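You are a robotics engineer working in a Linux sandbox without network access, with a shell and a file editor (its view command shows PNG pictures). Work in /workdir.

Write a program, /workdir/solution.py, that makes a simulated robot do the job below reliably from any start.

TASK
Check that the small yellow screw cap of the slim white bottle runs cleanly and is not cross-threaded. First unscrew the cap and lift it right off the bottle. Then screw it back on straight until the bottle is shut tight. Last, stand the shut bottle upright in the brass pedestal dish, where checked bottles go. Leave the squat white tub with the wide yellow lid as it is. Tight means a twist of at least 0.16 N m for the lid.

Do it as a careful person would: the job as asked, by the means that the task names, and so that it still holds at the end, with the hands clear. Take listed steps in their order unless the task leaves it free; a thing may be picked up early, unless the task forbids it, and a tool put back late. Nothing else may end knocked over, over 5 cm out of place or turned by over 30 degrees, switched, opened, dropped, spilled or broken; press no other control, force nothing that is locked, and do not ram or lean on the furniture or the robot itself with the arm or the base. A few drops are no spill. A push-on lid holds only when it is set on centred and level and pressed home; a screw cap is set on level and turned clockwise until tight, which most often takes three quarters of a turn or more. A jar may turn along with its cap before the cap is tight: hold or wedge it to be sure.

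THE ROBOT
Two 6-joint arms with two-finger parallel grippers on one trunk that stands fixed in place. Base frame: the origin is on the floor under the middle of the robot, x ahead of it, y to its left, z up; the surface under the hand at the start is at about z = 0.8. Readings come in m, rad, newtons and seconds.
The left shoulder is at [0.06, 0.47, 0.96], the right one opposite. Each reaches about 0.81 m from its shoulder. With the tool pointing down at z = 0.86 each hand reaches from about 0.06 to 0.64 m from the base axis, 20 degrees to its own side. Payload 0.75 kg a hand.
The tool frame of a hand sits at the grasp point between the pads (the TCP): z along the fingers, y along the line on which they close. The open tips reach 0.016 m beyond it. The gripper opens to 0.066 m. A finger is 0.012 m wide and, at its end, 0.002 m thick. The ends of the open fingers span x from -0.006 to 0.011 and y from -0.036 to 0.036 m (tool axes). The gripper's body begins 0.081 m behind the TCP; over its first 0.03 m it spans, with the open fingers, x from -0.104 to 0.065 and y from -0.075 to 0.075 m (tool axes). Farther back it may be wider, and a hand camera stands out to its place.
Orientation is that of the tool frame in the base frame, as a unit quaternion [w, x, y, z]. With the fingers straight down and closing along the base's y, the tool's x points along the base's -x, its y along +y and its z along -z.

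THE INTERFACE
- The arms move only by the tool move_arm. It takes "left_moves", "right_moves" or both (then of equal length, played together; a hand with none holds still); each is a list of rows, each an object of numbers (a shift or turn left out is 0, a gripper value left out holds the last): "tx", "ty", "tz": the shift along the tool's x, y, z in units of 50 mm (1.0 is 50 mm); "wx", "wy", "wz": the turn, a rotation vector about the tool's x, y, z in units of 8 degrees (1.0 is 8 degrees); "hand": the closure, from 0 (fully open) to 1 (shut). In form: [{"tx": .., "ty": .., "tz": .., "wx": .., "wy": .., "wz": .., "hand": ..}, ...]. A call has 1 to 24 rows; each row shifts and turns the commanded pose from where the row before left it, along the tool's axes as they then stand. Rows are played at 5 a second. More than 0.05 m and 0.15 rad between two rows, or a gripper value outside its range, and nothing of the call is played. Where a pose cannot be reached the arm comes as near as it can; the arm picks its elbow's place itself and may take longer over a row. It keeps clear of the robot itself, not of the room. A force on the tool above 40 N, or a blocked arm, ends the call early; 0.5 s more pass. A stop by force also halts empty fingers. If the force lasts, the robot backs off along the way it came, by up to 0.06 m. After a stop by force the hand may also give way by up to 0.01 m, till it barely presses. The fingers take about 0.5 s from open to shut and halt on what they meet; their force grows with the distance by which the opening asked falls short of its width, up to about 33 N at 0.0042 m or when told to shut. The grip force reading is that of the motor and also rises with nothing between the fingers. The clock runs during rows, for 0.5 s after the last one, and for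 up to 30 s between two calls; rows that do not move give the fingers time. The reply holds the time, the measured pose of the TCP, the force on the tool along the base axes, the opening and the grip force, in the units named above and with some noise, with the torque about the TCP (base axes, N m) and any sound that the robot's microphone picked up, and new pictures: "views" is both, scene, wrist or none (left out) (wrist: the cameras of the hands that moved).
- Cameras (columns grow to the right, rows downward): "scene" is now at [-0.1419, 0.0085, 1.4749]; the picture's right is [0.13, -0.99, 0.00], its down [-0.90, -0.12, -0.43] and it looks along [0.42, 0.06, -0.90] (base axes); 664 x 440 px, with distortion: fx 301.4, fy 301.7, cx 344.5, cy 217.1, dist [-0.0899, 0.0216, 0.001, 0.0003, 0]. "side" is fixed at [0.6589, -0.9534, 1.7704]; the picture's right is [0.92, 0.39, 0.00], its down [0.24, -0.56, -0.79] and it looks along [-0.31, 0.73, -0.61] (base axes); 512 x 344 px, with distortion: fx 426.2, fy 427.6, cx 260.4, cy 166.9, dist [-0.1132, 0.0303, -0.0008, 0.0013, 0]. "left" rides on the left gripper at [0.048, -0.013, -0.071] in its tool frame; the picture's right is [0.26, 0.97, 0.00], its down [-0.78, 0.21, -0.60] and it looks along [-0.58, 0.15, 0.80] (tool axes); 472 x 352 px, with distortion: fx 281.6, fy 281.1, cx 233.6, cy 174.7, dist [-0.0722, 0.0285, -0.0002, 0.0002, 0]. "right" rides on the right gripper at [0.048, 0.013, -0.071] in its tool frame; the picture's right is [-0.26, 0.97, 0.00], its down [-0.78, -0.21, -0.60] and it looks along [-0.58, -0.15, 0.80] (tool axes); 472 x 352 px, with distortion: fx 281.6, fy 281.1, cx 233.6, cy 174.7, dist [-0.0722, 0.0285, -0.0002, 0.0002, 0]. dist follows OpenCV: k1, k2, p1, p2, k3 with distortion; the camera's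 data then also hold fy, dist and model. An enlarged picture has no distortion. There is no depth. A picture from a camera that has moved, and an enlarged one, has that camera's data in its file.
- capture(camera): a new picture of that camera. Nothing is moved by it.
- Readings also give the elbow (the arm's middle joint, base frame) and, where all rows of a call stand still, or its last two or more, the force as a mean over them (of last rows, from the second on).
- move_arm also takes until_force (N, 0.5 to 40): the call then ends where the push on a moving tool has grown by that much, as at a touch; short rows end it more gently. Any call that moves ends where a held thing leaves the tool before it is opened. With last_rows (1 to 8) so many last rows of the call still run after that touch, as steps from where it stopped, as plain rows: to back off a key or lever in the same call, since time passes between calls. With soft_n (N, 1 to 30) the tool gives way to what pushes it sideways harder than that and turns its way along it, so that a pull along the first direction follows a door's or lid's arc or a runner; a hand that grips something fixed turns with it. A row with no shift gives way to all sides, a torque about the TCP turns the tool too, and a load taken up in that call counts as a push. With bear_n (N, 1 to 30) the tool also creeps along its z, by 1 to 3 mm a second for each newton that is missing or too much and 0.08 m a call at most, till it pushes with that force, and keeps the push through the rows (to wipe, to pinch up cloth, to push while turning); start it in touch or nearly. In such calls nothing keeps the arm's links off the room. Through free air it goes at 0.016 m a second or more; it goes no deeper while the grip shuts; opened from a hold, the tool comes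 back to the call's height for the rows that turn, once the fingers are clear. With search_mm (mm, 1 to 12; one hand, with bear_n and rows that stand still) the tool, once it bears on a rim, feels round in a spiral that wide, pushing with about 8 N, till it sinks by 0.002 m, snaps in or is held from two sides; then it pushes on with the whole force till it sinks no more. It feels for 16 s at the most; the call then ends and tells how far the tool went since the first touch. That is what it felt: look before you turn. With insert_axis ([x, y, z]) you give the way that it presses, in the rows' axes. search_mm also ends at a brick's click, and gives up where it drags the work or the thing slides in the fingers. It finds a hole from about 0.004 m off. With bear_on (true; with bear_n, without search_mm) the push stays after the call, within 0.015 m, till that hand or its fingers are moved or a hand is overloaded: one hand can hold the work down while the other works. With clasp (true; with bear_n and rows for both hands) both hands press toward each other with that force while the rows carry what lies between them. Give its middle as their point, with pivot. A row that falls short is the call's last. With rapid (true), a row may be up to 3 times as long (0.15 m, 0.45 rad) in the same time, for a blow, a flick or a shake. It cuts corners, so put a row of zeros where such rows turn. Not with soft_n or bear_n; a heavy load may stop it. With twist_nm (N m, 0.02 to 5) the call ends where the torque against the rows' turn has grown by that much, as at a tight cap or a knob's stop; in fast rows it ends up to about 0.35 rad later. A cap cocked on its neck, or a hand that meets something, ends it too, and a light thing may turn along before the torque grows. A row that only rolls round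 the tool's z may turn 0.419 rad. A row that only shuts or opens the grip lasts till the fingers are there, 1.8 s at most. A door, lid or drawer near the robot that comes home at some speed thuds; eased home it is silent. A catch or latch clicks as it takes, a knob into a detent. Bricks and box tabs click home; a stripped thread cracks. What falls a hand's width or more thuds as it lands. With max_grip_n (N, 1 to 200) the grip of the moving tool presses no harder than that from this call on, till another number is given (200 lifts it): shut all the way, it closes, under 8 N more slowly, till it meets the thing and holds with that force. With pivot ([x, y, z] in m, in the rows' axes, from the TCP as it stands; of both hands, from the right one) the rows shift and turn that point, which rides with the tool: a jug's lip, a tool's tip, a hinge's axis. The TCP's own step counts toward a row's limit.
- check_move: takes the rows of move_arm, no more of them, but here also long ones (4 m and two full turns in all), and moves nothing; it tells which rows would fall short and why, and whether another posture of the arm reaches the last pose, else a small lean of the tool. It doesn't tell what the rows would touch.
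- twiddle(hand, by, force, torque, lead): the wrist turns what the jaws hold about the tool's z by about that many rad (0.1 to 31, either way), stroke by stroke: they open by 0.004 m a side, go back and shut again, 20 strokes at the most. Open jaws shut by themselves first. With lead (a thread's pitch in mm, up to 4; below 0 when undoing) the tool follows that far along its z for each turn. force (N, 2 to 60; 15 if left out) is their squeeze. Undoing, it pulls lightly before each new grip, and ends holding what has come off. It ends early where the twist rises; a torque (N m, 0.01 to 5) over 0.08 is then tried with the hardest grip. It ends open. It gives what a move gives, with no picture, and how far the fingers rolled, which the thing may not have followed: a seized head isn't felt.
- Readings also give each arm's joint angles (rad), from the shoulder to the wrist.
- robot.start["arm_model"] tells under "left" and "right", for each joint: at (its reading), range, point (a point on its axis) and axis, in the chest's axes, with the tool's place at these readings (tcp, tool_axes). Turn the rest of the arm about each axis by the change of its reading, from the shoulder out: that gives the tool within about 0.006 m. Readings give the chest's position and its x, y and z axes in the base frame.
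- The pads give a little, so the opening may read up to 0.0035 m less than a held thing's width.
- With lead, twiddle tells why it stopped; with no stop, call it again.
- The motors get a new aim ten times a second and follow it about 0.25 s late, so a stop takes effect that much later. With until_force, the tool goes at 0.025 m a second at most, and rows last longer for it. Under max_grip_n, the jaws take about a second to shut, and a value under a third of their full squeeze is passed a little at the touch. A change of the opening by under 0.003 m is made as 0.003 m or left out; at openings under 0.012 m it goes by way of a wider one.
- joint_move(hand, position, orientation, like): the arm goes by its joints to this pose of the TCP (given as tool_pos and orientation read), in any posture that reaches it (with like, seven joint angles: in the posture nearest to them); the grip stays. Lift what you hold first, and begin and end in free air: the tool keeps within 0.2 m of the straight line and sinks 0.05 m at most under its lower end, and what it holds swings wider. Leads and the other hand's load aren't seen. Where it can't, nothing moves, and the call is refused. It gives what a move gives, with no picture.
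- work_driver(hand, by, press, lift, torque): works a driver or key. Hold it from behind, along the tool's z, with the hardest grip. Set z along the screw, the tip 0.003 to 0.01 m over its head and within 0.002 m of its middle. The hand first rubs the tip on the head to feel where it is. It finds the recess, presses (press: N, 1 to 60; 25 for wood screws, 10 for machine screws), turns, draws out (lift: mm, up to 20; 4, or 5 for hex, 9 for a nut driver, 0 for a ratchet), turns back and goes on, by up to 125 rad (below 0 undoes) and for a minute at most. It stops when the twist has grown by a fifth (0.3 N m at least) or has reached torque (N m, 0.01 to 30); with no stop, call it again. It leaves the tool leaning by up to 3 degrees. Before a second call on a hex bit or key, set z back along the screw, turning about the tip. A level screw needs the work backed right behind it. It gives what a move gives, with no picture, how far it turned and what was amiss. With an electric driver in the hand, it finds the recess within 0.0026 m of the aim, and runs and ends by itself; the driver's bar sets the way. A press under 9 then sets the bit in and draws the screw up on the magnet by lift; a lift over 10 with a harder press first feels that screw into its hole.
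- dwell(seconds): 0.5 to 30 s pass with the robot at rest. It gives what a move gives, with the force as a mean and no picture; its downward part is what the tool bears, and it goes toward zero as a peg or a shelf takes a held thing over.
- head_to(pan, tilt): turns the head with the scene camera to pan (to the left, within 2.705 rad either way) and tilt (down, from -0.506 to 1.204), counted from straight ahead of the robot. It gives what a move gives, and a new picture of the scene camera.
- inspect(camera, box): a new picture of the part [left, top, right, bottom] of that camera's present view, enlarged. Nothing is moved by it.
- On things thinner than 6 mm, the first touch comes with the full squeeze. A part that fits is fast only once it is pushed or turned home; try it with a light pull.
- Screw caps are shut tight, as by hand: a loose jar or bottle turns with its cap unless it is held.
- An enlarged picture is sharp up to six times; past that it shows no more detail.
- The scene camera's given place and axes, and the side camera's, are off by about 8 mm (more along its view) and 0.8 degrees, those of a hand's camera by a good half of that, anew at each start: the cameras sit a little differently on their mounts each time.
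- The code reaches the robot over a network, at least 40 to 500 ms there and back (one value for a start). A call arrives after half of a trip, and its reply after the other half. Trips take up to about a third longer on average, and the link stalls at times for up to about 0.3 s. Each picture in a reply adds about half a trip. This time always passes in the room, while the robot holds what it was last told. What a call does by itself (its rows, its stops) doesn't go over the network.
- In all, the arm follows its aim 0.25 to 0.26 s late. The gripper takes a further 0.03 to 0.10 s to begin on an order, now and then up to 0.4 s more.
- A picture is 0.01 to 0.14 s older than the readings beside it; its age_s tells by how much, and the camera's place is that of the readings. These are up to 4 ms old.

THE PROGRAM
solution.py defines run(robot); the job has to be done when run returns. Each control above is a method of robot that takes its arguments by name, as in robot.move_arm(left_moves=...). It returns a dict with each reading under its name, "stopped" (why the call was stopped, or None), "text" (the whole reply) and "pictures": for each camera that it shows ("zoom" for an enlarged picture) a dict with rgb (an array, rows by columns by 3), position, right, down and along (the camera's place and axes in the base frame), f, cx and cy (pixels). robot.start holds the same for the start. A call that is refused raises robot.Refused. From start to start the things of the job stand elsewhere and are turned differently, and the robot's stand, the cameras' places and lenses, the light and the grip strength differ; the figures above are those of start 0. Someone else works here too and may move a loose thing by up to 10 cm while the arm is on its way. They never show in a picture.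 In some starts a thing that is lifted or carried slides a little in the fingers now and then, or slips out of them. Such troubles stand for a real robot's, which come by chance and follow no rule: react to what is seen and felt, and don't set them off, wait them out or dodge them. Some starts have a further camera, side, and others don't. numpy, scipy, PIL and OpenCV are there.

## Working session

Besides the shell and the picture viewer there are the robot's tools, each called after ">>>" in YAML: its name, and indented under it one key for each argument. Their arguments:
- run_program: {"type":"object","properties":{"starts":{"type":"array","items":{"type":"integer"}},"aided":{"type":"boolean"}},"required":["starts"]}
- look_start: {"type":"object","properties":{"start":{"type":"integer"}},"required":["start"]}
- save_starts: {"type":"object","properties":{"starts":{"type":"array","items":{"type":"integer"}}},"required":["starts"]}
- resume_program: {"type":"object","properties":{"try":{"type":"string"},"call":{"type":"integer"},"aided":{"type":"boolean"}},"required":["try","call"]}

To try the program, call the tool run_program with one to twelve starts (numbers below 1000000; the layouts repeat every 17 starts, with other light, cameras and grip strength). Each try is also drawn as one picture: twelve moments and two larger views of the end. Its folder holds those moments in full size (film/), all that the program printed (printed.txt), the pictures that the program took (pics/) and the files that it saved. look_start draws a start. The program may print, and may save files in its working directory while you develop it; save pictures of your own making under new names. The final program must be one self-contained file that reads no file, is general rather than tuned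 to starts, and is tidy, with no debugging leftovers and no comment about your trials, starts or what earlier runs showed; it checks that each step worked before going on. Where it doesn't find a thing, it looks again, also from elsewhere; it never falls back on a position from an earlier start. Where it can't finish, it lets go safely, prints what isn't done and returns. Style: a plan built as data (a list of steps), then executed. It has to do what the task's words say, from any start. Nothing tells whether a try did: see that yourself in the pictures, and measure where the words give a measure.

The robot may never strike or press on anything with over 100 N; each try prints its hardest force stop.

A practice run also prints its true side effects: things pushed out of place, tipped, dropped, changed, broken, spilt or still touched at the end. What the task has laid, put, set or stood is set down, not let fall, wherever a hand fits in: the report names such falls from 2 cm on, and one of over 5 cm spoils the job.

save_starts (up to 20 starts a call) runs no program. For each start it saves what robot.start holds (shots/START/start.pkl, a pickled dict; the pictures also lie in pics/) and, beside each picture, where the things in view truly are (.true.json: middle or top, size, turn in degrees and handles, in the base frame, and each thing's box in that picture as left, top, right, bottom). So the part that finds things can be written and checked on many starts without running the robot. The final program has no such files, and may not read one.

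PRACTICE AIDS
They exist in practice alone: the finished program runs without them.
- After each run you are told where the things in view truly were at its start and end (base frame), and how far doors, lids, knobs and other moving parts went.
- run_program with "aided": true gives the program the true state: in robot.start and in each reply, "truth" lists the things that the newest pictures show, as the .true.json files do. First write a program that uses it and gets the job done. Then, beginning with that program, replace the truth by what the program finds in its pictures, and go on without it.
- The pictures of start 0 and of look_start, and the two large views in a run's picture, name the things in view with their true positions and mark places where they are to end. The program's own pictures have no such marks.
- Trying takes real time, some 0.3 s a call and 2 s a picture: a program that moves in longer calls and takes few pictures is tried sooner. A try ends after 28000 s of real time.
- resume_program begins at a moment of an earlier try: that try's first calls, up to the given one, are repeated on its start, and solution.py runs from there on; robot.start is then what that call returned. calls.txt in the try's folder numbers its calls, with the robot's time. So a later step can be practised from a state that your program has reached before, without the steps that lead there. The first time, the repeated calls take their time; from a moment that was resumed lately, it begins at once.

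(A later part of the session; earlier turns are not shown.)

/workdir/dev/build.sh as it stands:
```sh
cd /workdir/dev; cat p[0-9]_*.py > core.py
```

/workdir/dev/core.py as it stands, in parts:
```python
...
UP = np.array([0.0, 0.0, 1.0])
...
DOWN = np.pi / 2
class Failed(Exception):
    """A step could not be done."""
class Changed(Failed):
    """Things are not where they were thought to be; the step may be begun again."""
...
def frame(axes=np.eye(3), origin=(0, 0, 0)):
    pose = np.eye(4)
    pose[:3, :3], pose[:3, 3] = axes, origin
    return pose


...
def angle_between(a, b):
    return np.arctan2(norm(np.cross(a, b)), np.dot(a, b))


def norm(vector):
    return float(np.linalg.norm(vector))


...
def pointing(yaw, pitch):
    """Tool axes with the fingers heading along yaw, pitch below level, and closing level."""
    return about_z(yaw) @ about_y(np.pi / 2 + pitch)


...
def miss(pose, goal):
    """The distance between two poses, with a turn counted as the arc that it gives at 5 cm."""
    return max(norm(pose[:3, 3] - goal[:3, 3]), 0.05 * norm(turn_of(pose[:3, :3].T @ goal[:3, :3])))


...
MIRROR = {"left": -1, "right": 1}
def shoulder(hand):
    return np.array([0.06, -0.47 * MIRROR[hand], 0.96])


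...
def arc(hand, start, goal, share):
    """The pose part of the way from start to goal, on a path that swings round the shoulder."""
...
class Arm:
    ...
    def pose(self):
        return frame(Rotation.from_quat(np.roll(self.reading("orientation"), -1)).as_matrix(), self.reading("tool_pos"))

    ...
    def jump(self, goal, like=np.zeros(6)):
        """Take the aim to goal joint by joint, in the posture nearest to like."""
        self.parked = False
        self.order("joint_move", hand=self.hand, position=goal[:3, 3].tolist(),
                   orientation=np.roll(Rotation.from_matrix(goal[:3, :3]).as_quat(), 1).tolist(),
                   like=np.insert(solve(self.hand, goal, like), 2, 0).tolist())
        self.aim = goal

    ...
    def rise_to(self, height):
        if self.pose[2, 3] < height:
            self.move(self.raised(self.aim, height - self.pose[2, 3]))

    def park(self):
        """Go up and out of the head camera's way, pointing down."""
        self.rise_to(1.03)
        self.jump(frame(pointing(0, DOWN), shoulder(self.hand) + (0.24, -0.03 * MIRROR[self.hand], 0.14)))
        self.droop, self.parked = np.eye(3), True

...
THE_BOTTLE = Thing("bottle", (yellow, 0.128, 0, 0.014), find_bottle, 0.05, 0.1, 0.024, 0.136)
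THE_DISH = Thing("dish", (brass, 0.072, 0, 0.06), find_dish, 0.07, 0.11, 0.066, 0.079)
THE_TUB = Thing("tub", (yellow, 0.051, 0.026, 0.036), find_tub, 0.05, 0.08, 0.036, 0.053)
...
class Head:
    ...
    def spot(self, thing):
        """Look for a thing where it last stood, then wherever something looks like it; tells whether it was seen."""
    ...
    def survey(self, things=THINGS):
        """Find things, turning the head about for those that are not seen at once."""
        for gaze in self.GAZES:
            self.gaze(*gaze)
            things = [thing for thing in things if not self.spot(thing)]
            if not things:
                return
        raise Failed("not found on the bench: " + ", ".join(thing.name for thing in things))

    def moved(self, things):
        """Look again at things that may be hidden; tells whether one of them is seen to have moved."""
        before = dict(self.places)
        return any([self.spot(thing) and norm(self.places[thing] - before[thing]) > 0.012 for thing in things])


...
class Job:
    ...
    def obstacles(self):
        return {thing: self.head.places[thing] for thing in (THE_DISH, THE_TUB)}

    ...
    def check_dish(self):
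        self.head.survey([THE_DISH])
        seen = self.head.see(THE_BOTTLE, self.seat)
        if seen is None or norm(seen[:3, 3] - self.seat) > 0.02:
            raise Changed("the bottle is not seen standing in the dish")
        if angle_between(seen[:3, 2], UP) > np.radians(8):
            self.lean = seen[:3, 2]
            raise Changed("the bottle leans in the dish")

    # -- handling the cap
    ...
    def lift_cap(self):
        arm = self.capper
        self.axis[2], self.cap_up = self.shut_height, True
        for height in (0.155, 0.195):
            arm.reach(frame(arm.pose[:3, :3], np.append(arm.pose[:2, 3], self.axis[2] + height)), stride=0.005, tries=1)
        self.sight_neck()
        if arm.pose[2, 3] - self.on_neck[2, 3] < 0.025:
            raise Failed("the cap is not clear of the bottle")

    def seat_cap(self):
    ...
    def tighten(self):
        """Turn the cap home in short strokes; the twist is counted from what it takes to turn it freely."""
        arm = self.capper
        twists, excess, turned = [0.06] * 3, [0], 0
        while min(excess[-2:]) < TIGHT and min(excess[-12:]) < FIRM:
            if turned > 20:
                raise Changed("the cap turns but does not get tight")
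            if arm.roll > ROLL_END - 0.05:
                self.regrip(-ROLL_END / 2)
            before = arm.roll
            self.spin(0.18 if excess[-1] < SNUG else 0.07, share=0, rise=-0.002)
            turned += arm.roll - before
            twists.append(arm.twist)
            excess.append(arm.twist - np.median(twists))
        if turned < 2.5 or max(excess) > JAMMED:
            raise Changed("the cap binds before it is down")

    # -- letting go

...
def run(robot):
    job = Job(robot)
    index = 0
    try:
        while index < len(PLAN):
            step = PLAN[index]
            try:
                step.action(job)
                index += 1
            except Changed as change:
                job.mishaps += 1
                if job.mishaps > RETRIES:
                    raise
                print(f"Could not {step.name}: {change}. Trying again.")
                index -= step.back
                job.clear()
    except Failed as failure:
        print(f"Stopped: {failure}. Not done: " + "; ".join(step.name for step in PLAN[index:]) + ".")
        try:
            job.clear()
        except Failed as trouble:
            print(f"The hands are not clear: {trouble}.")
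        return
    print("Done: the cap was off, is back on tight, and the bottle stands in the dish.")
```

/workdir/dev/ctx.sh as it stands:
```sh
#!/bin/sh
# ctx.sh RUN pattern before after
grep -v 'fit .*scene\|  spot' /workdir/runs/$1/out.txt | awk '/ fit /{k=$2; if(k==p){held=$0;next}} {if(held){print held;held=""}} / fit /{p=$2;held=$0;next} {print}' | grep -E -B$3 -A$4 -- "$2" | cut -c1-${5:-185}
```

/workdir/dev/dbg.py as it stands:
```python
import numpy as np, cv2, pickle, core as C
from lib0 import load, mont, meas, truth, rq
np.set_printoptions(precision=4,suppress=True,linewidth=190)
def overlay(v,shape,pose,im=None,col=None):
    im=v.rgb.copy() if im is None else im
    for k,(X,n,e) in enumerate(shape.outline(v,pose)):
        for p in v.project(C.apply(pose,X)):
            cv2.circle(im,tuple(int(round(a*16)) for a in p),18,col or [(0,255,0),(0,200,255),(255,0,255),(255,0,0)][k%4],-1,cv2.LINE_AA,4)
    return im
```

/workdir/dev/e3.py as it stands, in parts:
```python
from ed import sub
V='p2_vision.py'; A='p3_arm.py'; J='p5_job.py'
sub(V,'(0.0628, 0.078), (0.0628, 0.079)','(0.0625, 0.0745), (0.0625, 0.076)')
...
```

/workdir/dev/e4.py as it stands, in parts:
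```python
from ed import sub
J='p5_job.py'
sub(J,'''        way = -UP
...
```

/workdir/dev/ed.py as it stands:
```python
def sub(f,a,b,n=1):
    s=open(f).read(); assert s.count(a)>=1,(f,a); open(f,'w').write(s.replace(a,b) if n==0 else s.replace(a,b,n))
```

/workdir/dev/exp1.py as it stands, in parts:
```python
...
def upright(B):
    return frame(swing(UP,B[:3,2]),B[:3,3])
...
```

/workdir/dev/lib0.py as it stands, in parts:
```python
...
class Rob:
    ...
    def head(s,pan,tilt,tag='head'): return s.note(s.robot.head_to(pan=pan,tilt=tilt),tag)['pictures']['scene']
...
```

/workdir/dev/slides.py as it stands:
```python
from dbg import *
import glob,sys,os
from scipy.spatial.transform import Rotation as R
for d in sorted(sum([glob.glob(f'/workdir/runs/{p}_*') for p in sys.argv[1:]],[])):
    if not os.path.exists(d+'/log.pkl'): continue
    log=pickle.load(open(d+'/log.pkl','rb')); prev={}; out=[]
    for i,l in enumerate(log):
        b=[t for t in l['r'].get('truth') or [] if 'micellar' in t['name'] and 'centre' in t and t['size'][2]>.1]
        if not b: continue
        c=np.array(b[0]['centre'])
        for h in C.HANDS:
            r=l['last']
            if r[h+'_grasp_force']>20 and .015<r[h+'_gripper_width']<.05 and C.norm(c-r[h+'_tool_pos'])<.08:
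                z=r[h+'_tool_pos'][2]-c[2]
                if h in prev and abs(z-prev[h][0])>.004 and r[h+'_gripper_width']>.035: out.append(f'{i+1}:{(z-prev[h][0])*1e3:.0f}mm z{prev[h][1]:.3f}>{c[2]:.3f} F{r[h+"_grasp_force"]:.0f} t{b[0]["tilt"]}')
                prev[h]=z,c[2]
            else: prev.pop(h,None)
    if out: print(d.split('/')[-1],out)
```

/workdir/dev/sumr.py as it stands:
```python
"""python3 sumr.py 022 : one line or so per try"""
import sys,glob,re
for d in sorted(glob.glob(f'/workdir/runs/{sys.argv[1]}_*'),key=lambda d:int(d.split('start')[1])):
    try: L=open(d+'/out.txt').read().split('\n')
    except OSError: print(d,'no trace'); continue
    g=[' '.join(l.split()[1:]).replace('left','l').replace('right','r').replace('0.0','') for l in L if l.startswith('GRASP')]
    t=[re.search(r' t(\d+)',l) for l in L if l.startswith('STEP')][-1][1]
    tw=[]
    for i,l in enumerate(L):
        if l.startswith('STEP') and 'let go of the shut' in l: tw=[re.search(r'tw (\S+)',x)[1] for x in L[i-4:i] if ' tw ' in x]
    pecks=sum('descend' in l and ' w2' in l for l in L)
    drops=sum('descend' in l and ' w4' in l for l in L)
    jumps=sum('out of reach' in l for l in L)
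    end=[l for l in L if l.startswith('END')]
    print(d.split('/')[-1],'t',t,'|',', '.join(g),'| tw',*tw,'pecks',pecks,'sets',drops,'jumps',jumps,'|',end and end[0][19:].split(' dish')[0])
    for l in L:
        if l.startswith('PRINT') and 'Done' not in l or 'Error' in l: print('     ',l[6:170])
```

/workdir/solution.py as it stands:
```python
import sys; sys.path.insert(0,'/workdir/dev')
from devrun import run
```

>>> run_program:
  starts: [3,8,14,16,20,32,33,37]
  aided: true

```text
start 3: the program ran to its end; ended at 318 s after 199 calls; force stops 0; side effects: none; picture: runs/033_start3/film.png
truly, at the start (base frame, m): micellar water bottle middle [0.443, -0.145, 0.866], turned -134.0 degrees; pedestal dish top [0.357, 0.209, 0.856], turned 89.0 degrees; lid middle [0.443, -0.145, 0.927], turned -134.0 degrees; pedestal dish middle [0.357, 0.209, 0.838], turned 89.0 degrees; lid middle [0.38, -0.262, 0.848], turned -90.0 degrees; body butter jar middle [0.38, -0.262, 0.825], turned -90.0 degrees; polish dauber middle [0.57, -0.18, 0.837], turned -90.0 degrees; polish lid middle [0.58, -0.09, 0.815], turned -90.0 degrees; polish tin middle [0.58, -0.09, 0.808], turned -90.0 degrees
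truly, at the end (base frame, m): micellar water bottle middle [0.358, 0.208, 0.927], turned -117.0 degrees; pedestal dish top [0.357, 0.207, 0.856], turned 90.0 degrees; lid middle [0.359, 0.211, 0.988], turned 100.0 degrees; lid middle [0.38, -0.262, 0.848], turned -90.0 degrees; body butter jar middle [0.38, -0.262, 0.825], turned -90.0 degrees; pedestal dish middle [0.357, 0.207, 0.838], turned 90.0 degrees
truly, parts that move: third bench drawer slides from 0 (shut) to 340 (open) mm: -0 at the start, -0 to -0 on the way, -0 at the end; second bench drawer slides from 0 (shut) to 340 (open) mm: 0 at the start, 0 to 0 on the way, 0 at the end
Done: the cap was off, is back on tight, and the bottle stands in the dish.

start 8: the program ran to its end; ended at 387 s after 275 calls; force stops 0; side effects: none; picture: runs/033_start8/film.png
truly, at the start (base frame, m): micellar water bottle middle [0.429, -0.064, 0.866], turned -8.0 degrees; pedestal dish top [0.349, 0.208, 0.856], turned 51.0 degrees; lid middle [0.429, -0.064, 0.927], turned -8.0 degrees; pedestal dish middle [0.349, 0.208, 0.838], turned 51.0 degrees; lid middle [0.38, -0.208, 0.848], turned -90.0 degrees; body butter jar middle [0.38, -0.208, 0.825], turned -90.0 degrees; polish dauber middle [0.57, -0.18, 0.837], turned -90.0 degrees; polish lid middle [0.58, -0.09, 0.815], turned -90.0 degrees; polish tin middle [0.58, -0.09, 0.808], turned -90.0 degrees; third bench drawer middle [0.458, -0.113, 0.673], slid to -0.0 (shut 0.0, open 0.34)
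truly, at the end (base frame, m): micellar water bottle middle [0.349, 0.208, 0.927], turned 4.0 degrees; pedestal dish top [0.35, 0.207, 0.856], turned 51.0 degrees; lid middle [0.348, 0.208, 0.988], turned -133.0 degrees; pedestal dish middle [0.35, 0.207, 0.838], turned 51.0 degrees; lid middle [0.38, -0.208, 0.848], turned -90.0 degrees; body butter jar middle [0.38, -0.208, 0.825], turned -90.0 degrees
truly, parts that move: third bench drawer slides from 0 (shut) to 340 (open) mm: -0 at the start, -0 to -0 on the way, -0 at the end; second bench drawer slides from 0 (shut) to 340 (open) mm: 0 at the start, 0 to 0 on the way, 0 at the end
Done: the cap was off, is back on tight, and the bottle stands in the dish.

start 14: the program ran to its end; ended at 363 s after 297 calls; force stops 0; side effects: none; picture: runs/033_start14/film.png
truly, at the start (base frame, m): micellar water bottle middle [0.286, -0.307, 0.866], turned -113.0 degrees; pedestal dish top [0.345, 0.128, 0.856], turned -74.0 degrees; lid middle [0.286, -0.307, 0.927], turned -113.0 degrees; lid middle [0.33, -0.409, 0.848], turned -90.0 degrees; body butter jar middle [0.33, -0.409, 0.825], turned -90.0 degrees; right yoke tassel cord middle [0.624, 0.561, 0.805]; pedestal dish middle [0.345, 0.128, 0.838], turned -74.0 degrees; right neck tassel cord middle [0.696, 0.585, 0.805]
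truly, at the end (base frame, m): micellar water bottle middle [0.346, 0.127, 0.927], turned -84.0 degrees; pedestal dish top [0.346, 0.129, 0.856], turned -74.0 degrees; lid middle [0.33, -0.409, 0.848], turned -90.0 degrees; body butter jar middle [0.33, -0.409, 0.825], turned -90.0 degrees; lid middle [0.345, 0.123, 0.988], turned 140.0 degrees; lint roller middle [0.52, -0.73, 0.826], turned -90.0 degrees; right yoke tassel cord middle [0.624, 0.561, 0.805]; pedestal dish middle [0.346, 0.129, 0.838], turned -74.0 degrees
truly, parts that move: fourth bench drawer slides from 0 (shut) to 340 (open) mm: 0 at the start, 0 to 0 on the way, 0 at the end
Could not let go of the shut bottle: the robot refused joint_move: it found no way there; nothing moved. Tryin
Done: the cap was off, is back on tight, and the bottle stands in the dish.

start 16: the program ran to its end; ended at 320 s after 274 calls; force stops 0; side effects: none; picture: runs/033_start16/film.png
truly, at the start (base frame, m): micellar water bottle middle [0.382, -0.215, 0.866], turned -54.0 degrees; pedestal dish top [0.457, 0.112, 0.856], turned 0.0 degrees; lid middle [0.382, -0.215, 0.927], turned -54.0 degrees; pedestal dish middle [0.457, 0.112, 0.838], turned 0.0 degrees; lid middle [0.43, -0.419, 0.848], turned -90.0 degrees; body butter jar middle [0.43, -0.419, 0.825], turned -90.0 degrees; polish lid middle [0.63, -0.09, 0.815], turned -90.0 degrees
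truly, at the end (base frame, m): micellar water bottle middle [0.459, 0.112, 0.927], turned -33.0 degrees; pedestal dish top [0.458, 0.112, 0.856], turned 1.0 degrees; lid middle [0.43, -0.419, 0.848], turned -90.0 degrees; body butter jar middle [0.43, -0.419, 0.825], turned -90.0 degrees; lid middle [0.46, 0.111, 0.988], turned -155.0 degrees
truly, parts that move: third bench drawer slides from 0 (shut) to 340 (open) mm: -0 at the start, -0 to -0 on the way, -0 at the end; fourth bench drawer slides from 0 (shut) to 340 (open) mm: 0 at the start, 0 to 0 on the way, 0 at the end; second bench drawer slides from 0 (shut) to 340 (open) mm: 0 at the start, 0 to 0 on the way, 0 at the end
Done: the cap was off, is back on tight, and the bottle stands in the dish.

start 20: the program ran to its end; ended at 311 s after 237 calls; force stops 0; side effects: none; picture: runs/033_start20/film.png
truly, at the start (base frame, m): micellar water bottle middle [0.443, -0.145, 0.866], turned -134.0 degrees; pedestal dish top [0.357, 0.209, 0.856], turned 89.0 degrees; lid middle [0.443, -0.145, 0.927], turned -134.0 degrees; lid middle [0.38, -0.262, 0.848], turned -90.0 degrees; pedestal dish middle [0.357, 0.209, 0.838], turned 89.0 degrees; body butter jar middle [0.38, -0.262, 0.825], turned -90.0 degrees; polish dauber middle [0.57, -0.18, 0.837], turned -90.0 degrees; polish lid middle [0.58, -0.09, 0.815], turned -90.0 degrees; polish tin middle [0.58, -0.09, 0.808], turned -90.0 degrees; third bench drawer middle [0.458, -0.113, 0.673], slid to -0.0 (shut 0.0, open 0.34); shoe brush middle [0.675, -0.15, 0.82], turned -85.0 degrees
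truly, at the end (base frame, m): micellar water bottle middle [0.356, 0.21, 0.927], turned -104.0 degrees; pedestal dish top [0.356, 0.209, 0.856], turned 89.0 degrees; lid middle [0.355, 0.211, 0.988], turned 118.0 degrees; lid middle [0.38, -0.262, 0.848], turned -90.0 degrees; body butter jar middle [0.38, -0.262, 0.825], turned -90.0 degrees; pedestal dish middle [0.356, 0.209, 0.838], turned 89.0 degrees
truly, parts that move: third bench drawer slides from 0 (shut) to 340 (open) mm: -0 at the start, -0 to -0 on the way, -0 at the end; second bench drawer slides from 0 (shut) to 340 (open) mm: 0 at the start, 0 to 0 on the way, 0 at the end
Done: the cap was off, is back on tight, and the bottle stands in the dish.

start 32: the program ran to its end; ended at 363 s after 293 calls; force stops 0; side effects: none; picture: runs/033_start32/film.png
truly, at the start (base frame, m): micellar water bottle middle [0.393, -0.182, 0.866], turned 129.0 degrees; pedestal dish top [0.404, 0.118, 0.856], turned 155.0 degrees; lid middle [0.393, -0.182, 0.927], turned 129.0 degrees; pedestal dish middle [0.404, 0.118, 0.838], turned 155.0 degrees; lid middle [0.415, -0.36, 0.848], turned -90.0 degrees; body butter jar middle [0.415, -0.36, 0.825], turned -90.0 degrees; polish dauber middle [0.57, -0.18, 0.837], turned -90.0 degrees; polish lid middle [0.58, -0.09, 0.815], turned -90.0 degrees; polish tin middle [0.58, -0.09, 0.808], turned -90.0 degrees
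truly, at the end (base frame, m): micellar water bottle middle [0.405, 0.118, 0.927], turned 13.0 degrees; pedestal dish top [0.404, 0.118, 0.856], turned 155.0 degrees; lid middle [0.415, -0.36, 0.848], turned -90.0 degrees; body butter jar middle [0.415, -0.36, 0.825], turned -90.0 degrees; lid middle [0.406, 0.12, 0.988], turned -136.0 degrees
truly, parts that move: third bench drawer slides from 0 (shut) to 340 (open) mm: -0 at the start, -0 to -0 on the way, -0 at the end; fourth bench drawer slides from 0 (shut) to 340 (open) mm: 0 at the start, 0 to 0 on the way, 0 at the end; second bench drawer slides from 0 (shut) to 340 (open) mm: 0 at the start, 0 to 0 on the way, 0 at the end
Could not pick the bottle up: the right arm was stopped in row 10 (right hand): the held thing left the tool. 
Done: the cap was off, is back on tight, and the bottle stands in the dish.

start 33: the program ran to its end; ended at 354 s after 242 calls; force stops 0; side effects: none; picture: runs/033_start33/film.png
truly, at the start (base frame, m): micellar water bottle middle [0.382, -0.215, 0.866], turned -54.0 degrees; pedestal dish top [0.457, 0.112, 0.856], turned 0.0 degrees; lid middle [0.382, -0.215, 0.927], turned -54.0 degrees; pedestal dish middle [0.457, 0.112, 0.838], turned 0.0 degrees; lid middle [0.43, -0.419, 0.848], turned -90.0 degrees; body butter jar middle [0.43, -0.419, 0.825], turned -90.0 degrees; polish dauber middle [0.62, -0.18, 0.837], turned -90.0 degrees; polish lid middle [0.63, -0.09, 0.815], turned -90.0 degrees; polish tin middle [0.63, -0.09, 0.808], turned -90.0 degrees; third bench drawer middle [0.508, -0.113, 0.673], slid to -0.0 (shut 0.0, open 0.34); shoe brush middle [0.725, -0.15, 0.82], turned -85.0 degrees
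truly, at the end (base frame, m): micellar water bottle middle [0.457, 0.111, 0.927], turned -35.0 degrees; pedestal dish top [0.457, 0.112, 0.856], turned 0.0 degrees; lid middle [0.43, -0.419, 0.848], turned -90.0 degrees; body butter jar middle [0.43, -0.419, 0.825], turned -90.0 degrees; lid middle [0.457, 0.11, 0.988], turned -157.0 degrees
truly, parts that move: third bench drawer slides from 0 (shut) to 340 (open) mm: -0 at the start, -0 to -0 on the way, -0 at the end; fourth bench drawer slides from 0 (shut) to 340 (open) mm: 0 at the start, 0 to 0 on the way, 0 at the end; second bench drawer slides from 0 (shut) to 340 (open) mm: 0 at the start, 0 to 0 on the way, 0 at the end
Done: the cap was off, is back on tight, and the bottle stands in the dish.

start 37: the program ran to its end; ended at 293 s after 220 calls; force stops 0; side effects: none; picture: runs/033_start37/film.png
truly, at the start (base frame, m): micellar water bottle middle [0.443, -0.145, 0.866], turned -134.0 degrees; pedestal dish top [0.357, 0.209, 0.856], turned 89.0 degrees; lid middle [0.443, -0.145, 0.927], turned -134.0 degrees; lid middle [0.38, -0.262, 0.848], turned -90.0 degrees; pedestal dish middle [0.357, 0.209, 0.838], turned 89.0 degrees; body butter jar middle [0.38, -0.262, 0.825], turned -90.0 degrees; polish dauber middle [0.57, -0.18, 0.837], turned -90.0 degrees; polish lid middle [0.58, -0.09, 0.815], turned -90.0 degrees; polish tin middle [0.58, -0.09, 0.808], turned -90.0 degrees
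truly, at the end (base frame, m): micellar water bottle middle [0.358, 0.209, 0.927], turned -117.0 degrees; pedestal dish top [0.357, 0.209, 0.856], turned 89.0 degrees; lid middle [0.359, 0.208, 0.988], turned 99.0 degrees; lid middle [0.38, -0.262, 0.848], turned -90.0 degrees; body butter jar middle [0.38, -0.262, 0.825], turned -90.0 degrees; pedestal dish middle [0.357, 0.209, 0.838], turned 89.0 degrees
truly, parts that move: third bench drawer slides from 0 (shut) to 340 (open) mm: -0 at the start, -0 to -0 on the way, -0 at the end; second bench drawer slides from 0 (shut) to 340 (open) mm: 0 at the start, 0 to 0 on the way, 0 at the end
Done: the cap was off, is back on tight, and the bottle stands in the dish.
```

```bash
cd /workdir/dev; python3 sumr.py 033 | cut -c1-170; python3 slides.py 033 031 032 | cut -c1-200; sh ctx.sh 033_start14 'PRINT Could not let' 3 3 170;  sh ctx.sh 033_start32 'PRINT Could not pick' 3 12 170
```

```text
033_start3 t 316 | l 7 0 74, l 30 0 64 | tw 0.24 0.32 0.34 0.37 pecks 1 sets 1 jumps 1 | [-0.1 -2.3 0.6] tilt 2
033_start8 t 384 | l 45 0 64, l 7 0 74, l 60 0 64 | tw 0.32 0.32 0.39 0.38 pecks 2 sets 2 jumps 1 | [0.1 1. 0.5] tilt 1
033_start14 t 362 | r 60 -40 64, l 7 0 74, r 30 40 64 | tw -0.04 -0.05 0.05 pecks 1 sets 3 jumps 0 | [1.1 2.4 0.7] tilt 4
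      Could not let go of the shut bottle: the robot refused joint_move: it found no way there; nothing moved. Trying again.
033_start16 t 319 | l 7 0 74, r 30 0 64 | tw 0.29 0.27 0.37 0.41 pecks 5 sets 2 jumps 0 | [-0.1 1.1 0.5] tilt 2
033_start20 t 310 | l 7 0 74, l 30 0 64 | tw 0.24 0.27 0.35 0.36 pecks 3 sets 2 jumps 0 | [1.1 -0.1 0.5] tilt 1
033_start32 t 361 | l 7 0 74, r 30 -40 64, r 30 -40 64 | tw 0.31 0.31 0.39 0.36 pecks 1 sets 2 jumps 0 | [-0.1 -2.2 0.5] tilt 2
      Could not pick the bottle up: the right arm was stopped in row 10 (right hand): the held thing left the tool. Trying again.
033_start33 t 351 | l 7 0 74, r 30 0 64 | tw 0.13 0.25 0.35 0.35 pecks 1 sets 2 jumps 0 | [0. 0.1 0.5] tilt 1
033_start37 t 292 | l 7 0 74, l 30 0 64 | tw 0.26 0.31 0.35 0.34 pecks 4 sets 1 jumps 1 | [-0.1 1.1 0.5] tilt 2
031_start60 ['169:45mm z0.867>0.932 F33 t5']
032_start83 ['215:27mm z0.866>0.950 F33 t1', '271:33mm z0.866>0.944 F33 t1']
033_start20 ['180:6mm z0.866>0.969 F31 t1', '214:29mm z0.927>0.927 F33 t16']
033_start3 ['166:8mm z0.983>0.972 F32 t2']
033_start32 ['203:-7mm z1.005>1.009 F29 t3', '207:7mm z0.980>0.888 F29 t2']
033_start37 ['186:11mm z0.982>0.971 F32 t1']
188  reach [0.1 0.3 -1. ] r t228 p (290.6 -200.6 986.9) dp (-0.4 -2.2 -15.6) q6 2.14 tw -0.00 w66.0 B (287 -201 866) y-102 t0 C (287 -201 927) y122 t0
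190  parked r t232 p (304.4 -500 1095.4) dp (4.4 0 -4.6) q6 -0.12 tw -0.05 w66.0 B (287 -201 866) y-102 t0 C (287 -201 927) y122 t0
193  reach [0.8 1.5 -3.9] l t236 p (268 -160 870.4) dp (-2.1 4 -32.8) q6 -0.07 tw -0.04 w65.9 B (287 -201 866) y-102 t0 C (287 -201 927) y122 t0
PRINT Could not let go of the shut bottle: the robot refused joint_move: it found no way there; nothing moved. Trying again.
197  reach [0.7 0.2 -2.6] l t242 p (257.7 -122 1036.5) dp (0.8 -3.3 -27.8) q6 -0.02 tw -0.05 w65.9 B (287 -201 866) y-102 t0 C (287 -201 927) y122 t0
198  parked l t246 p (304.1 500.1 1094.8) dp (4.1 0.1 -5.2) q6 -0.12 tw 0.05 w65.9 B (287 -201 866) y-102 t0 C (287 -201 927) y122 t0
STEP 198 let go of the shut bottle t246
   fit 172 right BOTTLE d [0. 0. 0.] at [289.6 -185.3 819.3] tilt [32.4 0. ] [0. 0. 0.]
 held True w47 [391.5 -185.4 800.5] tilt [1.2 -0.1] grip at -63.1 true foot-seat [-11. -300.  -60.5] tilt 0 dish [404. 118. 838.]
   >> 173 move_arm ['heard: thud', 'stopped in row 10 (right hand): the held thing left the tool; the commanded pose is now the measured one']
PRINT Could not pick the bottle up: the right arm was stopped in row 10 (right hand): the held thing left the tool. Trying again.
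176  reach [0.4 0.6 -3.8] r t222 p (348.2 -185.8 983.7) dp (1.3 1.1 -14) q6 2.01 tw 0.08 w66.0 B (346 -227 824) y176 t90 C (341 -287 824) y-4 t90
178  parked r t225 p (302.3 -499.8 1089.6) dp (2.3 0.2 -10.4) q6 -0.12 tw -0.03 w66.0 B (346 -227 824) y176 t90 C (341 -287 824) y-4 t90
STEP 178 look at the bench again t225
 spot dish True [0.399 0.1108 0.8  ] offset [ 3.5 -15.2  0. ]
 spot tub True [0.4144 -0.3628 0.8  ] offset [ 3.5 -15.2  0. ]
 place [0.3937 -0.18  0.8  ]
187  reach [-1.  1.2 2.1] r t236 p (331.8 -253.7 895.9) dp (-0.8 -0.8 0.7) q6 1.90 tw 0.00 w66.0 B (346 -227 824) y176 t90 C (341 -287 824) y-4 t90
   fit 188 right BOTTLE d [1.1 6.3 2.9] at [352.7 -160.1 828.6] tilt [-6. -57.] [1.  0.92 1. ]
189  reach [0.1 -0.3 -1.6] r t238 p (333.4 -248.5 895.3) dp (-2.7 -2.8 -3.2) q6 2.00 tw -0.04 w66.0 B (346 -227 824) y176 t90 C (341 -287 824) y-4 t90
   fit 190 right BOTTLE d [-0.1 0.3 -0.5] at [352.6 -159.8 827.9] tilt [-6. -57.] [1.  0.92 1. ]
191  reach [0.1 -1.2 1.7] r t240 p (337.6 -241 874.9) dp (-0.1 -2.8 0.3) q6 1.97 tw 0.04 w66.0 B (346 -227 824) y176 t90 C (341 -287 824) y-4 t90
   fit 192 right BOTTLE d [0.3 -0.7 -0.5] at [352.9 -160.5 827.2] tilt [-6. -57.] [1.  0.67 1. ]
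```

```bash
cd /workdir/dev; cat > /tmp/e.py <<'E'
from ed import sub
sub('p3_arm.py','''        """Go up and out of the head camera's way, pointing down."""
        self.rise_to(1.03)
        self.jump(frame(pointing(0, DOWN), shoulder(self.hand) + (0.24, -0.03 * MIRROR[self.hand], 0.14)))
''','''        """Go up and out of the head camera's way, pointing down; from far off it takes two swings."""
        home = frame(pointing(0, DOWN), shoulder(self.hand) + (0.24, -0.03 * MIRROR[self.hand], 0.14))
        self.rise_to(1.03)
        if miss(self.aim, home) > 0.55:
            self.jump(arc(self.hand, self.aim, home, 0.5), self.joints)
        self.jump(home)
''')
E
PYTHONPATH=. python3 /tmp/e.py; sh build.sh; awk 'length>120{print FILENAME":"FNR": "length}' core.py; grep -n "#" core.py | cut -c1-150 | grep -v "^[0-9]*:# -----" | cut -c1-140; cp core.py ../solution.py; wc -l ../solution.py
```

```text
1008:SEARCHES = ((0.15, 0.045, 0.06), (0.11, 0.03, 0.05), (0.085, 0.012, 0.03))  # field of view, doubt of place and of tilt
1020:        self.front = None           # the bench's front edge
1021:        self.lean = UP              # the axis of the bottle as it stands
1022:        self.holder = None          # the arm that has the bottle
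1023:        self.grip = None            # how it has it
1024:        self.in_hand = None         # the bottle's pose in that arm's tool frame
1025:        self.sag = None             # by how much that arm reads heights too high
1026:        self.capper = None          # the arm that works the cap
1027:        self.axis = None            # the foot of the bottle as that arm reads it
1028:        self.shut_height = None     # the height of that foot, seen with the cap tight
1029:        self.on_neck = None         # that arm's pose with the cap's rim on the neck
1030:        self.hub = None             # that arm's pose at the start of a stroke
1032:        self.shunned = Counter()    # how often a hand and grip have come to nothing
1070:    # -- handling the bottle
1257:    # -- handling the cap
1377:    # -- letting go
1428:PLAN = [  # back: how many steps before this one the work begins again when things have changed
1471 ../solution.py
```

```bash
cd /workdir/dev; cat > /tmp/e.py <<'E'
from ed import sub
sub('p3_arm.py','''        """Find things, turning the head about for those that are not seen at once."""
        for gaze in self.GAZES:
            self.gaze(*gaze)
            things = [thing for thing in things if not self.spot(thing)]
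            if not things:
                return
        raise Failed("not found on the bench: " + ", ".join(thing.name for thing in things))
''','''        """Find things, turning the head about for those that are not seen at once; the tub may stay hidden."""
        for gaze in self.GAZES:
            self.gaze(*gaze)
            things = [thing for thing in things if not self.spot(thing)]
            if not things:
                return
        if things != [THE_TUB]:
            raise Failed("not found on the bench: " + ", ".join(thing.name for thing in things))
''')
sub('p3_arm.py','''        return any([self.spot(thing) and norm(self.places[thing] - before[thing]) > 0.012 for thing in things])''',
'''        seen = [thing for thing in things if self.spot(thing)]
        return any(thing not in before or norm(self.places[thing] - before[thing]) > 0.012 for thing in seen)''')
sub('p5_job.py','''        return {thing: self.head.places[thing] for thing in (THE_DISH, THE_TUB)}''',
'''        return {thing: place for thing, place in self.head.places.items() if thing is not THE_BOTTLE}''')
sub('p5_job.py','''        if arm.pose[2, 3] - self.on_neck[2, 3] < 0.025:
            raise Failed("the cap is not clear of the bottle")
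''','''        gap = arm.pose[2, 3] - self.on_neck[2, 3]
        if gap < 0.025:
            raise Failed("the cap is not clear of the bottle")
        print(f"The cap is off, {gap * 1000:.0f} mm above the neck.")
''')
sub('p5_job.py','''            raise Changed("the cap binds before it is down")
''','''            raise Changed("the cap binds before it is down")
        print(f"The cap is tight at {max(excess):.2f} N m after {turned / (2 * np.pi):.1f} turns.")
''')
sub('p5_job.py','''        if angle_between(seen[:3, 2], UP) > np.radians(8):
            self.lean = seen[:3, 2]
            raise Changed("the bottle leans in the dish")
''','''        tilt = np.degrees(angle_between(seen[:3, 2], UP))
        if tilt > 8:
            self.lean = seen[:3, 2]
            raise Changed("the bottle leans in the dish")
        print(f"The bottle stands in the dish, {tilt:.0f} degrees off upright.")
''')
sub('p5_job.py','''    print("Done: the cap was off, is back on tight, and the bottle stands in the dish.")''','''    print("All done.")''')
sub('sumr.py',"'Done' not in l","'done.' not in l and 'PRINT The' not in l")
E
PYTHONPATH=. python3 /tmp/e.py; sh build.sh; awk 'length>120{print FILENAME":"FNR": "length}' core.py; cp core.py ../solution.py; cd ..; python3 -c "import solution"; rm -rf __pycache__
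```

```text
(no output)
```

>>> run_program:
  starts: [102,103,104,105,106,107,108,109,110,111]

```text
start 102: the program ran to its end; ended at 236 s after 201 calls; force stops 0; side effects: none; picture: runs/034_start102/film.png
truly, at the start (base frame, m): micellar water bottle middle [0.286, 0.172, 0.866], turned 171.0 degrees; pedestal dish top [0.262, 0.376, 0.856], turned 107.0 degrees; pedestal dish middle [0.262, 0.376, 0.838], turned 107.0 degrees; lid middle [0.286, 0.172, 0.927], turned 171.0 degrees; neck scarf middle [0.661, -0.451, 0.805], its own corners [[0.482, -0.262, 0.809], [0.478, -0.609, 0.805], [0.82, -0.625, 0.812], [0.825, -0.279, 0.805]], 100% lying open; lid middle [0.33, -0.12, 0.848], turned -90.0 degrees; polish dauber middle [0.52, -0.13, 0.837], turned -90.0 degrees; body butter jar middle [0.33, -0.12, 0.825], turned -90.0 degrees; lint roller middle [0.52, -0.78, 0.826], turned -90.0 degrees
truly, at the end (base frame, m): micellar water bottle middle [0.262, 0.376, 0.927], turned -161.0 degrees; pedestal dish top [0.262, 0.376, 0.856], turned 107.0 degrees; lid middle [0.263, 0.376, 0.988], turned 71.0 degrees; pedestal dish middle [0.262, 0.376, 0.838], turned 107.0 degrees; right yoke tassel cord middle [0.624, 0.511, 0.805]; fourth bench drawer middle [0.408, -0.568, 0.673], slid to 0.0 (shut 0.0, open 0.34)
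truly, parts that move: fourth bench drawer slides from 0 (shut) to 340 (open) mm: 0 at the start, 0 to 0 on the way, 0 at the end; second bench drawer slides from 0 (shut) to 340 (open) mm: 0 at the start, 0 to 0 on the way, 0 at the end; third bench drawer slides from 0 (shut) to 340 (open) mm: -0 at the start, -0 to -0 on the way, -0 at the end
The cap is off, 45 mm above the neck.
The cap is tight at 0.30 N m after 0.7 turns.
The bottle stands in the dish, 1 degrees off upright.
All done.

start 103: the program ran to its end; ended at 296 s after 232 calls; force stops 0; side effects: none; picture: runs/034_start103/film.png
truly, at the start (base frame, m): micellar water bottle middle [0.438, 0.106, 0.866], turned -63.0 degrees; pedestal dish top [0.397, 0.279, 0.856], turned -94.0 degrees; lid middle [0.438, 0.106, 0.927], turned -63.0 degrees; pedestal dish middle [0.397, 0.279, 0.838], turned -94.0 degrees; lid middle [0.43, -0.193, 0.848], turned -90.0 degrees; body butter jar middle [0.43, -0.193, 0.825], turned -90.0 degrees; polish lid middle [0.63, -0.09, 0.815], turned -90.0 degrees; polish tin middle [0.63, -0.09, 0.808], turned -90.0 degrees; polish dauber middle [0.62, -0.18, 0.837], turned -90.0 degrees; third bench drawer middle [0.508, -0.113, 0.673], slid to -0.0 (shut 0.0, open 0.34)
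truly, at the end (base frame, m): micellar water bottle middle [0.395, 0.281, 0.927], turned -54.0 degrees; pedestal dish top [0.396, 0.28, 0.856], turned -95.0 degrees; lid middle [0.392, 0.284, 0.988], turned 166.0 degrees; pedestal dish middle [0.396, 0.28, 0.838], turned -95.0 degrees; lid middle [0.43, -0.193, 0.848], turned -90.0 degrees; body butter jar middle [0.43, -0.193, 0.825], turned -90.0 degrees
truly, parts that move: third bench drawer slides from 0 (shut) to 340 (open) mm: -0 at the start, -0 to -0 on the way, -0 at the end; second bench drawer slides from 0 (shut) to 340 (open) mm: 0 at the start, 0 to 0 on the way, 0 at the end
The cap is off, 45 mm above the neck.
The cap is tight at 0.28 N m after 0.7 turns.
The bottle stands in the dish, 4 degrees off upright.
All done.

start 104: the program ran to its end; ended at 294 s after 253 calls; force stops 0; side effects: none; picture: runs/034_start104/film.png
truly, at the start (base frame, m): micellar water bottle middle [0.506, -0.161, 0.866], turned -18.0 degrees; pedestal dish top [0.439, -0.01, 0.856], turned 145.0 degrees; pedestal dish middle [0.439, -0.01, 0.838], turned 145.0 degrees; lid middle [0.506, -0.161, 0.927], turned -18.0 degrees; lid middle [0.415, -0.31, 0.848], turned -90.0 degrees; body butter jar middle [0.415, -0.31, 0.825], turned -90.0 degrees; polish lid middle [0.58, -0.04, 0.815], turned -90.0 degrees; polish tin middle [0.58, -0.04, 0.808], turned -90.0 degrees; polish dauber middle [0.57, -0.13, 0.837], turned -90.0 degrees; third bench drawer middle [0.458, -0.063, 0.673], slid to -0.0 (shut 0.0, open 0.34)
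truly, at the end (base frame, m): micellar water bottle middle [0.44, -0.01, 0.927], turned 0.0 degrees; pedestal dish top [0.439, -0.01, 0.856], turned 145.0 degrees; lid middle [0.415, -0.31, 0.848], turned -90.0 degrees; body butter jar middle [0.415, -0.31, 0.825], turned -90.0 degrees
truly, parts that move: third bench drawer slides from 0 (shut) to 340 (open) mm: -0 at the start, -0 to -0 on the way, -0 at the end; fourth bench drawer slides from 0 (shut) to 340 (open) mm: 0 at the start, 0 to 0 on the way, 0 at the end; second bench drawer slides from 0 (shut) to 340 (open) mm: 0 at the start, 0 to 0 on the way, 0 at the end
The cap is off, 47 mm above the neck.
The cap is tight at 0.35 N m after 0.7 turns.
The bottle stands in the dish, 2 degrees off upright.
All done.

start 105: the program ran to its end; ended at 328 s after 214 calls; force stops 0; side effects: none; picture: runs/034_start105/film.png
truly, at the start (base frame, m): micellar water bottle middle [0.443, -0.145, 0.866], turned -134.0 degrees; pedestal dish top [0.357, 0.209, 0.856], turned 89.0 degrees; lid middle [0.443, -0.145, 0.927], turned -134.0 degrees; lid middle [0.38, -0.262, 0.848], turned -90.0 degrees; pedestal dish middle [0.357, 0.209, 0.838], turned 89.0 degrees; body butter jar middle [0.38, -0.262, 0.825], turned -90.0 degrees; polish dauber middle [0.57, -0.18, 0.837], turned -90.0 degrees; polish lid middle [0.58, -0.09, 0.815], turned -90.0 degrees; polish tin middle [0.58, -0.09, 0.808], turned -90.0 degrees; third bench drawer middle [0.458, -0.113, 0.673], slid to -0.0 (shut 0.0, open 0.34); shoe brush middle [0.675, -0.15, 0.82], turned -85.0 degrees
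truly, at the end (base frame, m): micellar water bottle middle [0.357, 0.209, 0.927], turned -117.0 degrees; pedestal dish top [0.357, 0.209, 0.856], turned 89.0 degrees; lid middle [0.357, 0.209, 0.988], turned 97.0 degrees; lid middle [0.38, -0.262, 0.848], turned -90.0 degrees; body butter jar middle [0.38, -0.262, 0.825], turned -90.0 degrees; pedestal dish middle [0.357, 0.209, 0.838], turned 89.0 degrees
truly, parts that move: third bench drawer slides from 0 (shut) to 340 (open) mm: -0 at the start, -0 to -0 on the way, -0 at the end; second bench drawer slides from 0 (shut) to 340 (open) mm: 0 at the start, 0 to 0 on the way, 0 at the end
The cap is off, 48 mm above the neck.
The cap is tight at 0.29 N m after 0.7 turns.
The bottle stands in the dish, 0 degrees off upright.
All done.

start 106: the program ran to its end; ended at 258 s after 221 calls; force stops 0; side effects: none; picture: runs/034_start106/film.png
truly, at the start (base frame, m): micellar water bottle middle [0.323, -0.201, 0.866], turned 66.0 degrees; pedestal dish top [0.385, 0.038, 0.856], turned -106.0 degrees; lid middle [0.323, -0.201, 0.927], turned 66.0 degrees; pedestal dish middle [0.385, 0.038, 0.838], turned -106.0 degrees; lid middle [0.38, -0.317, 0.848], turned -90.0 degrees; body butter jar middle [0.38, -0.317, 0.825], turned -90.0 degrees; polish dauber middle [0.57, -0.18, 0.837], turned -90.0 degrees; polish lid middle [0.58, -0.09, 0.815], turned -90.0 degrees; polish tin middle [0.58, -0.09, 0.808], turned -90.0 degrees; third bench drawer middle [0.458, -0.113, 0.673], slid to -0.0 (shut 0.0, open 0.34); shoe brush middle [0.675, -0.15, 0.82], turned -85.0 degrees
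truly, at the end (base frame, m): micellar water bottle middle [0.385, 0.038, 0.927], turned 76.0 degrees; pedestal dish top [0.385, 0.038, 0.856], turned -106.0 degrees; lid middle [0.38, -0.317, 0.848], turned -90.0 degrees; body butter jar middle [0.38, -0.317, 0.825], turned -90.0 degrees
truly, parts that move: third bench drawer slides from 0 (shut) to 340 (open) mm: -0 at the start, -0 to -0 on the way, -0 at the end; second bench drawer slides from 0 (shut) to 340 (open) mm: 0 at the start, 0 to 0 on the way, 0 at the end
The cap is off, 49 mm above the neck.
The cap is tight at 0.26 N m after 0.8 turns.
The bottle stands in the dish, 1 degrees off upright.
All done.

start 107: the program ran to its end; ended at 351 s after 261 calls; force stops 0; side effects: none; picture: runs/034_start107/film.png
truly, at the start (base frame, m): micellar water bottle middle [0.339, -0.235, 0.866], turned -47.0 degrees; pedestal dish top [0.428, -0.074, 0.856], turned 100.0 degrees; lid middle [0.38, -0.427, 0.848], turned -90.0 degrees; pedestal dish middle [0.428, -0.074, 0.838], turned 100.0 degrees; body butter jar middle [0.38, -0.427, 0.825], turned -90.0 degrees; lid middle [0.339, -0.235, 0.927], turned -47.0 degrees; polish lid middle [0.58, -0.04, 0.815], turned -90.0 degrees; polish tin middle [0.58, -0.04, 0.808], turned -90.0 degrees; polish dauber middle [0.57, -0.13, 0.837], turned -90.0 degrees; third bench drawer middle [0.458, -0.063, 0.673], slid to -0.0 (shut 0.0, open 0.34); fourth bench drawer middle [0.458, -0.568, 0.673], slid to 0.0 (shut 0.0, open 0.34); neck scarf middle [0.711, -0.451, 0.805], its own corners [[0.532, -0.262, 0.809], [0.528, -0.609, 0.805], [0.87, -0.625, 0.812], [0.875, -0.279, 0.805]], 100% lying open
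truly, at the end (base frame, m): micellar water bottle middle [0.428, -0.074, 0.927], turned -39.0 degrees; pedestal dish top [0.429, -0.073, 0.856], turned 100.0 degrees; lid middle [0.38, -0.427, 0.848], turned -90.0 degrees; body butter jar middle [0.38, -0.427, 0.825], turned -90.0 degrees
truly, parts that move: third bench drawer slides from 0 (shut) to 340 (open) mm: -0 at the start, -0 to -0 on the way, -0 at the end; fourth bench drawer slides from 0 (shut) to 340 (open) mm: 0 at the start, 0 to 0 on the way, 0 at the end
The cap is off, 47 mm above the neck.
The cap is tight at 0.31 N m after 0.8 turns.
The bottle stands in the dish, 1 degrees off upright.
All done.

start 108: the program ran to its end; ended at 415 s after 318 calls; force stops 0; side effects: none; picture: runs/034_start108/film.png
truly, at the start (base frame, m): micellar water bottle middle [0.396, -0.119, 0.866], turned -30.0 degrees; pedestal dish top [0.273, -0.099, 0.856], turned -3.0 degrees; lid middle [0.396, -0.119, 0.927], turned -30.0 degrees; pedestal dish middle [0.273, -0.099, 0.838], turned -3.0 degrees; lid middle [0.33, -0.366, 0.848], turned -90.0 degrees; body butter jar middle [0.33, -0.366, 0.825], turned -90.0 degrees; polish lid middle [0.53, -0.04, 0.815], turned -90.0 degrees; polish tin middle [0.53, -0.04, 0.808], turned -90.0 degrees; polish dauber middle [0.52, -0.13, 0.837], turned -90.0 degrees; shoe brush middle [0.625, -0.1, 0.82], turned -85.0 degrees
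truly, at the end (base frame, m): micellar water bottle middle [0.272, -0.097, 0.927], turned -34.0 degrees; pedestal dish top [0.273, -0.099, 0.856], turned -2.0 degrees; lid middle [0.33, -0.366, 0.848], turned -90.0 degrees; body butter jar middle [0.33, -0.366, 0.825], turned -90.0 degrees; lid middle [0.271, -0.093, 0.988], turned 173.0 degrees; right yoke tassel cord middle [0.624, 0.511, 0.805]; fourth bench drawer middle [0.408, -0.568, 0.673], slid to 0.0 (shut 0.0, open 0.34)
truly, parts that move: fourth bench drawer slides from 0 (shut) to 340 (open) mm: 0 at the start, 0 to 0 on the way, 0 at the end
The cap is off, 47 mm above the neck.
The cap is tight at 0.30 N m after 0.7 turns.
The bottle stands in the dish, 5 degrees off upright.
All done.

start 109: the program ran to its end; ended at 280 s after 215 calls; force stops 0; side effects: none; picture: runs/034_start109/film.png
truly, at the start (base frame, m): micellar water bottle middle [0.352, 0.109, 0.866], turned 68.0 degrees; pedestal dish top [0.351, 0.379, 0.856], turned 94.0 degrees; lid middle [0.352, 0.109, 0.927], turned 68.0 degrees; pedestal dish middle [0.351, 0.379, 0.838], turned 94.0 degrees; fourth bench drawer middle [0.508, -0.568, 0.673], slid to 0.0 (shut 0.0, open 0.34); lid middle [0.43, -0.12, 0.848], turned -90.0 degrees; body butter jar middle [0.43, -0.12, 0.825], turned -90.0 degrees; neck scarf middle [0.761, -0.451, 0.805], its own corners [[0.582, -0.262, 0.809], [0.578, -0.609, 0.805], [0.92, -0.625, 0.812], [0.925, -0.279, 0.805]], 100% lying open
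truly, at the end (base frame, m): micellar water bottle middle [0.351, 0.379, 0.927], turned 98.0 degrees; pedestal dish top [0.351, 0.379, 0.856], turned 94.0 degrees; lid middle [0.35, 0.379, 0.988], turned -67.0 degrees; pedestal dish middle [0.351, 0.379, 0.838], turned 94.0 degrees
truly, parts that move: fourth bench drawer slides from 0 (shut) to 340 (open) mm: 0 at the start, 0 to 0 on the way, 0 at the end; third bench drawer slides from 0 (shut) to 340 (open) mm: -0 at the start, -0 to -0 on the way, -0 at the end; second bench drawer slides from 0 (shut) to 340 (open) mm: 0 at the start, 0 to 0 on the way, 0 at the end
The cap is off, 47 mm above the neck.
The cap is tight at 0.27 N m after 0.8 turns.
The bottle stands in the dish, 1 degrees off upright.
All done.

start 110: the program ran to its end; ended at 396 s after 268 calls; force stops 0; side effects: none; picture: runs/034_start110/film.png
truly, at the start (base frame, m): micellar water bottle middle [0.429, -0.064, 0.866], turned -8.0 degrees; pedestal dish top [0.349, 0.208, 0.856], turned 51.0 degrees; lid middle [0.429, -0.064, 0.927], turned -8.0 degrees; pedestal dish middle [0.349, 0.208, 0.838], turned 51.0 degrees; lid middle [0.38, -0.208, 0.848], turned -90.0 degrees; body butter jar middle [0.38, -0.208, 0.825], turned -90.0 degrees; polish dauber middle [0.57, -0.18, 0.837], turned -90.0 degrees; polish lid middle [0.58, -0.09, 0.815], turned -90.0 degrees; polish tin middle [0.58, -0.09, 0.808], turned -90.0 degrees; third bench drawer middle [0.458, -0.113, 0.673], slid to -0.0 (shut 0.0, open 0.34)
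truly, at the end (base frame, m): micellar water bottle middle [0.349, 0.208, 0.927], turned 3.0 degrees; pedestal dish top [0.35, 0.208, 0.856], turned 51.0 degrees; lid middle [0.348, 0.208, 0.988], turned -127.0 degrees; pedestal dish middle [0.35, 0.208, 0.838], turned 51.0 degrees; lid middle [0.38, -0.208, 0.848], turned -90.0 degrees; body butter jar middle [0.38, -0.208, 0.825], turned -90.0 degrees
truly, parts that move: third bench drawer slides from 0 (shut) to 340 (open) mm: -0 at the start, -0 to -0 on the way, -0 at the end; second bench drawer slides from 0 (shut) to 340 (open) mm: 0 at the start, 0 to 0 on the way, 0 at the end
The cap is off, 47 mm above the neck.
The cap is tight at 0.30 N m after 0.7 turns.
The bottle stands in the dish, 1 degrees off upright.
All done.

start 111: the program ran to its end; ended at 244 s after 196 calls; force stops 0; side effects: none; picture: runs/034_start111/film.png
truly, at the start (base frame, m): micellar water bottle middle [0.319, -0.052, 0.866], turned -36.0 degrees; pedestal dish top [0.298, 0.338, 0.856], turned 3.0 degrees; lid middle [0.319, -0.052, 0.927], turned -36.0 degrees; lid middle [0.33, -0.182, 0.848], turned -90.0 degrees; pedestal dish middle [0.298, 0.338, 0.838], turned 3.0 degrees; body butter jar middle [0.33, -0.182, 0.825], turned -90.0 degrees; polish lid middle [0.53, -0.09, 0.815], turned -90.0 degrees; polish tin middle [0.53, -0.09, 0.808], turned -90.0 degrees; polish dauber middle [0.52, -0.18, 0.837], turned -90.0 degrees; right yoke tassel cord middle [0.624, 0.461, 0.805]; right neck tassel cord middle [0.696, 0.485, 0.805]; shoe brush middle [0.625, -0.15, 0.82], turned -85.0 degrees; left neck tassel cord middle [0.738, 0.475, 0.805]
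truly, at the end (base frame, m): micellar water bottle middle [0.298, 0.338, 0.927], turned -11.0 degrees; pedestal dish top [0.299, 0.337, 0.856], turned 3.0 degrees; lid middle [0.298, 0.338, 0.988], turned -138.0 degrees; pedestal dish middle [0.299, 0.337, 0.838], turned 3.0 degrees; lid middle [0.33, -0.182, 0.848], turned -90.0 degrees; body butter jar middle [0.33, -0.182, 0.825], turned -90.0 degrees; right yoke tassel cord middle [0.624, 0.461, 0.805]
The cap is off, 47 mm above the neck.
The cap is tight at 0.28 N m after 0.7 turns.
The bottle stands in the dish, 2 degrees off upright.
All done.
```

```bash
cd /workdir; cmp solution.py dev/core.py && cmp solution.py runs/034_start102/solution.py && echo same; ls runs/034_start102 runs/034_start102/film | head -30; cat runs/034_start1*/printed.txt | grep -c "All done"; grep -h "Could not\|Stopped" runs/034_start1*/printed.txt
```

```text
same
runs/034_start102:
calls.txt
film
film.png
pics
printed.txt
solution.py

runs/034_start102/film:
00_0s.png
01_12s.png
02_24s.png
03_43s.png
04_61s.png
05_81s.png
06_107s.png
07_128s.png
08_151s.png
09_177s.png
10_222s.png
11_236s.png
10
```

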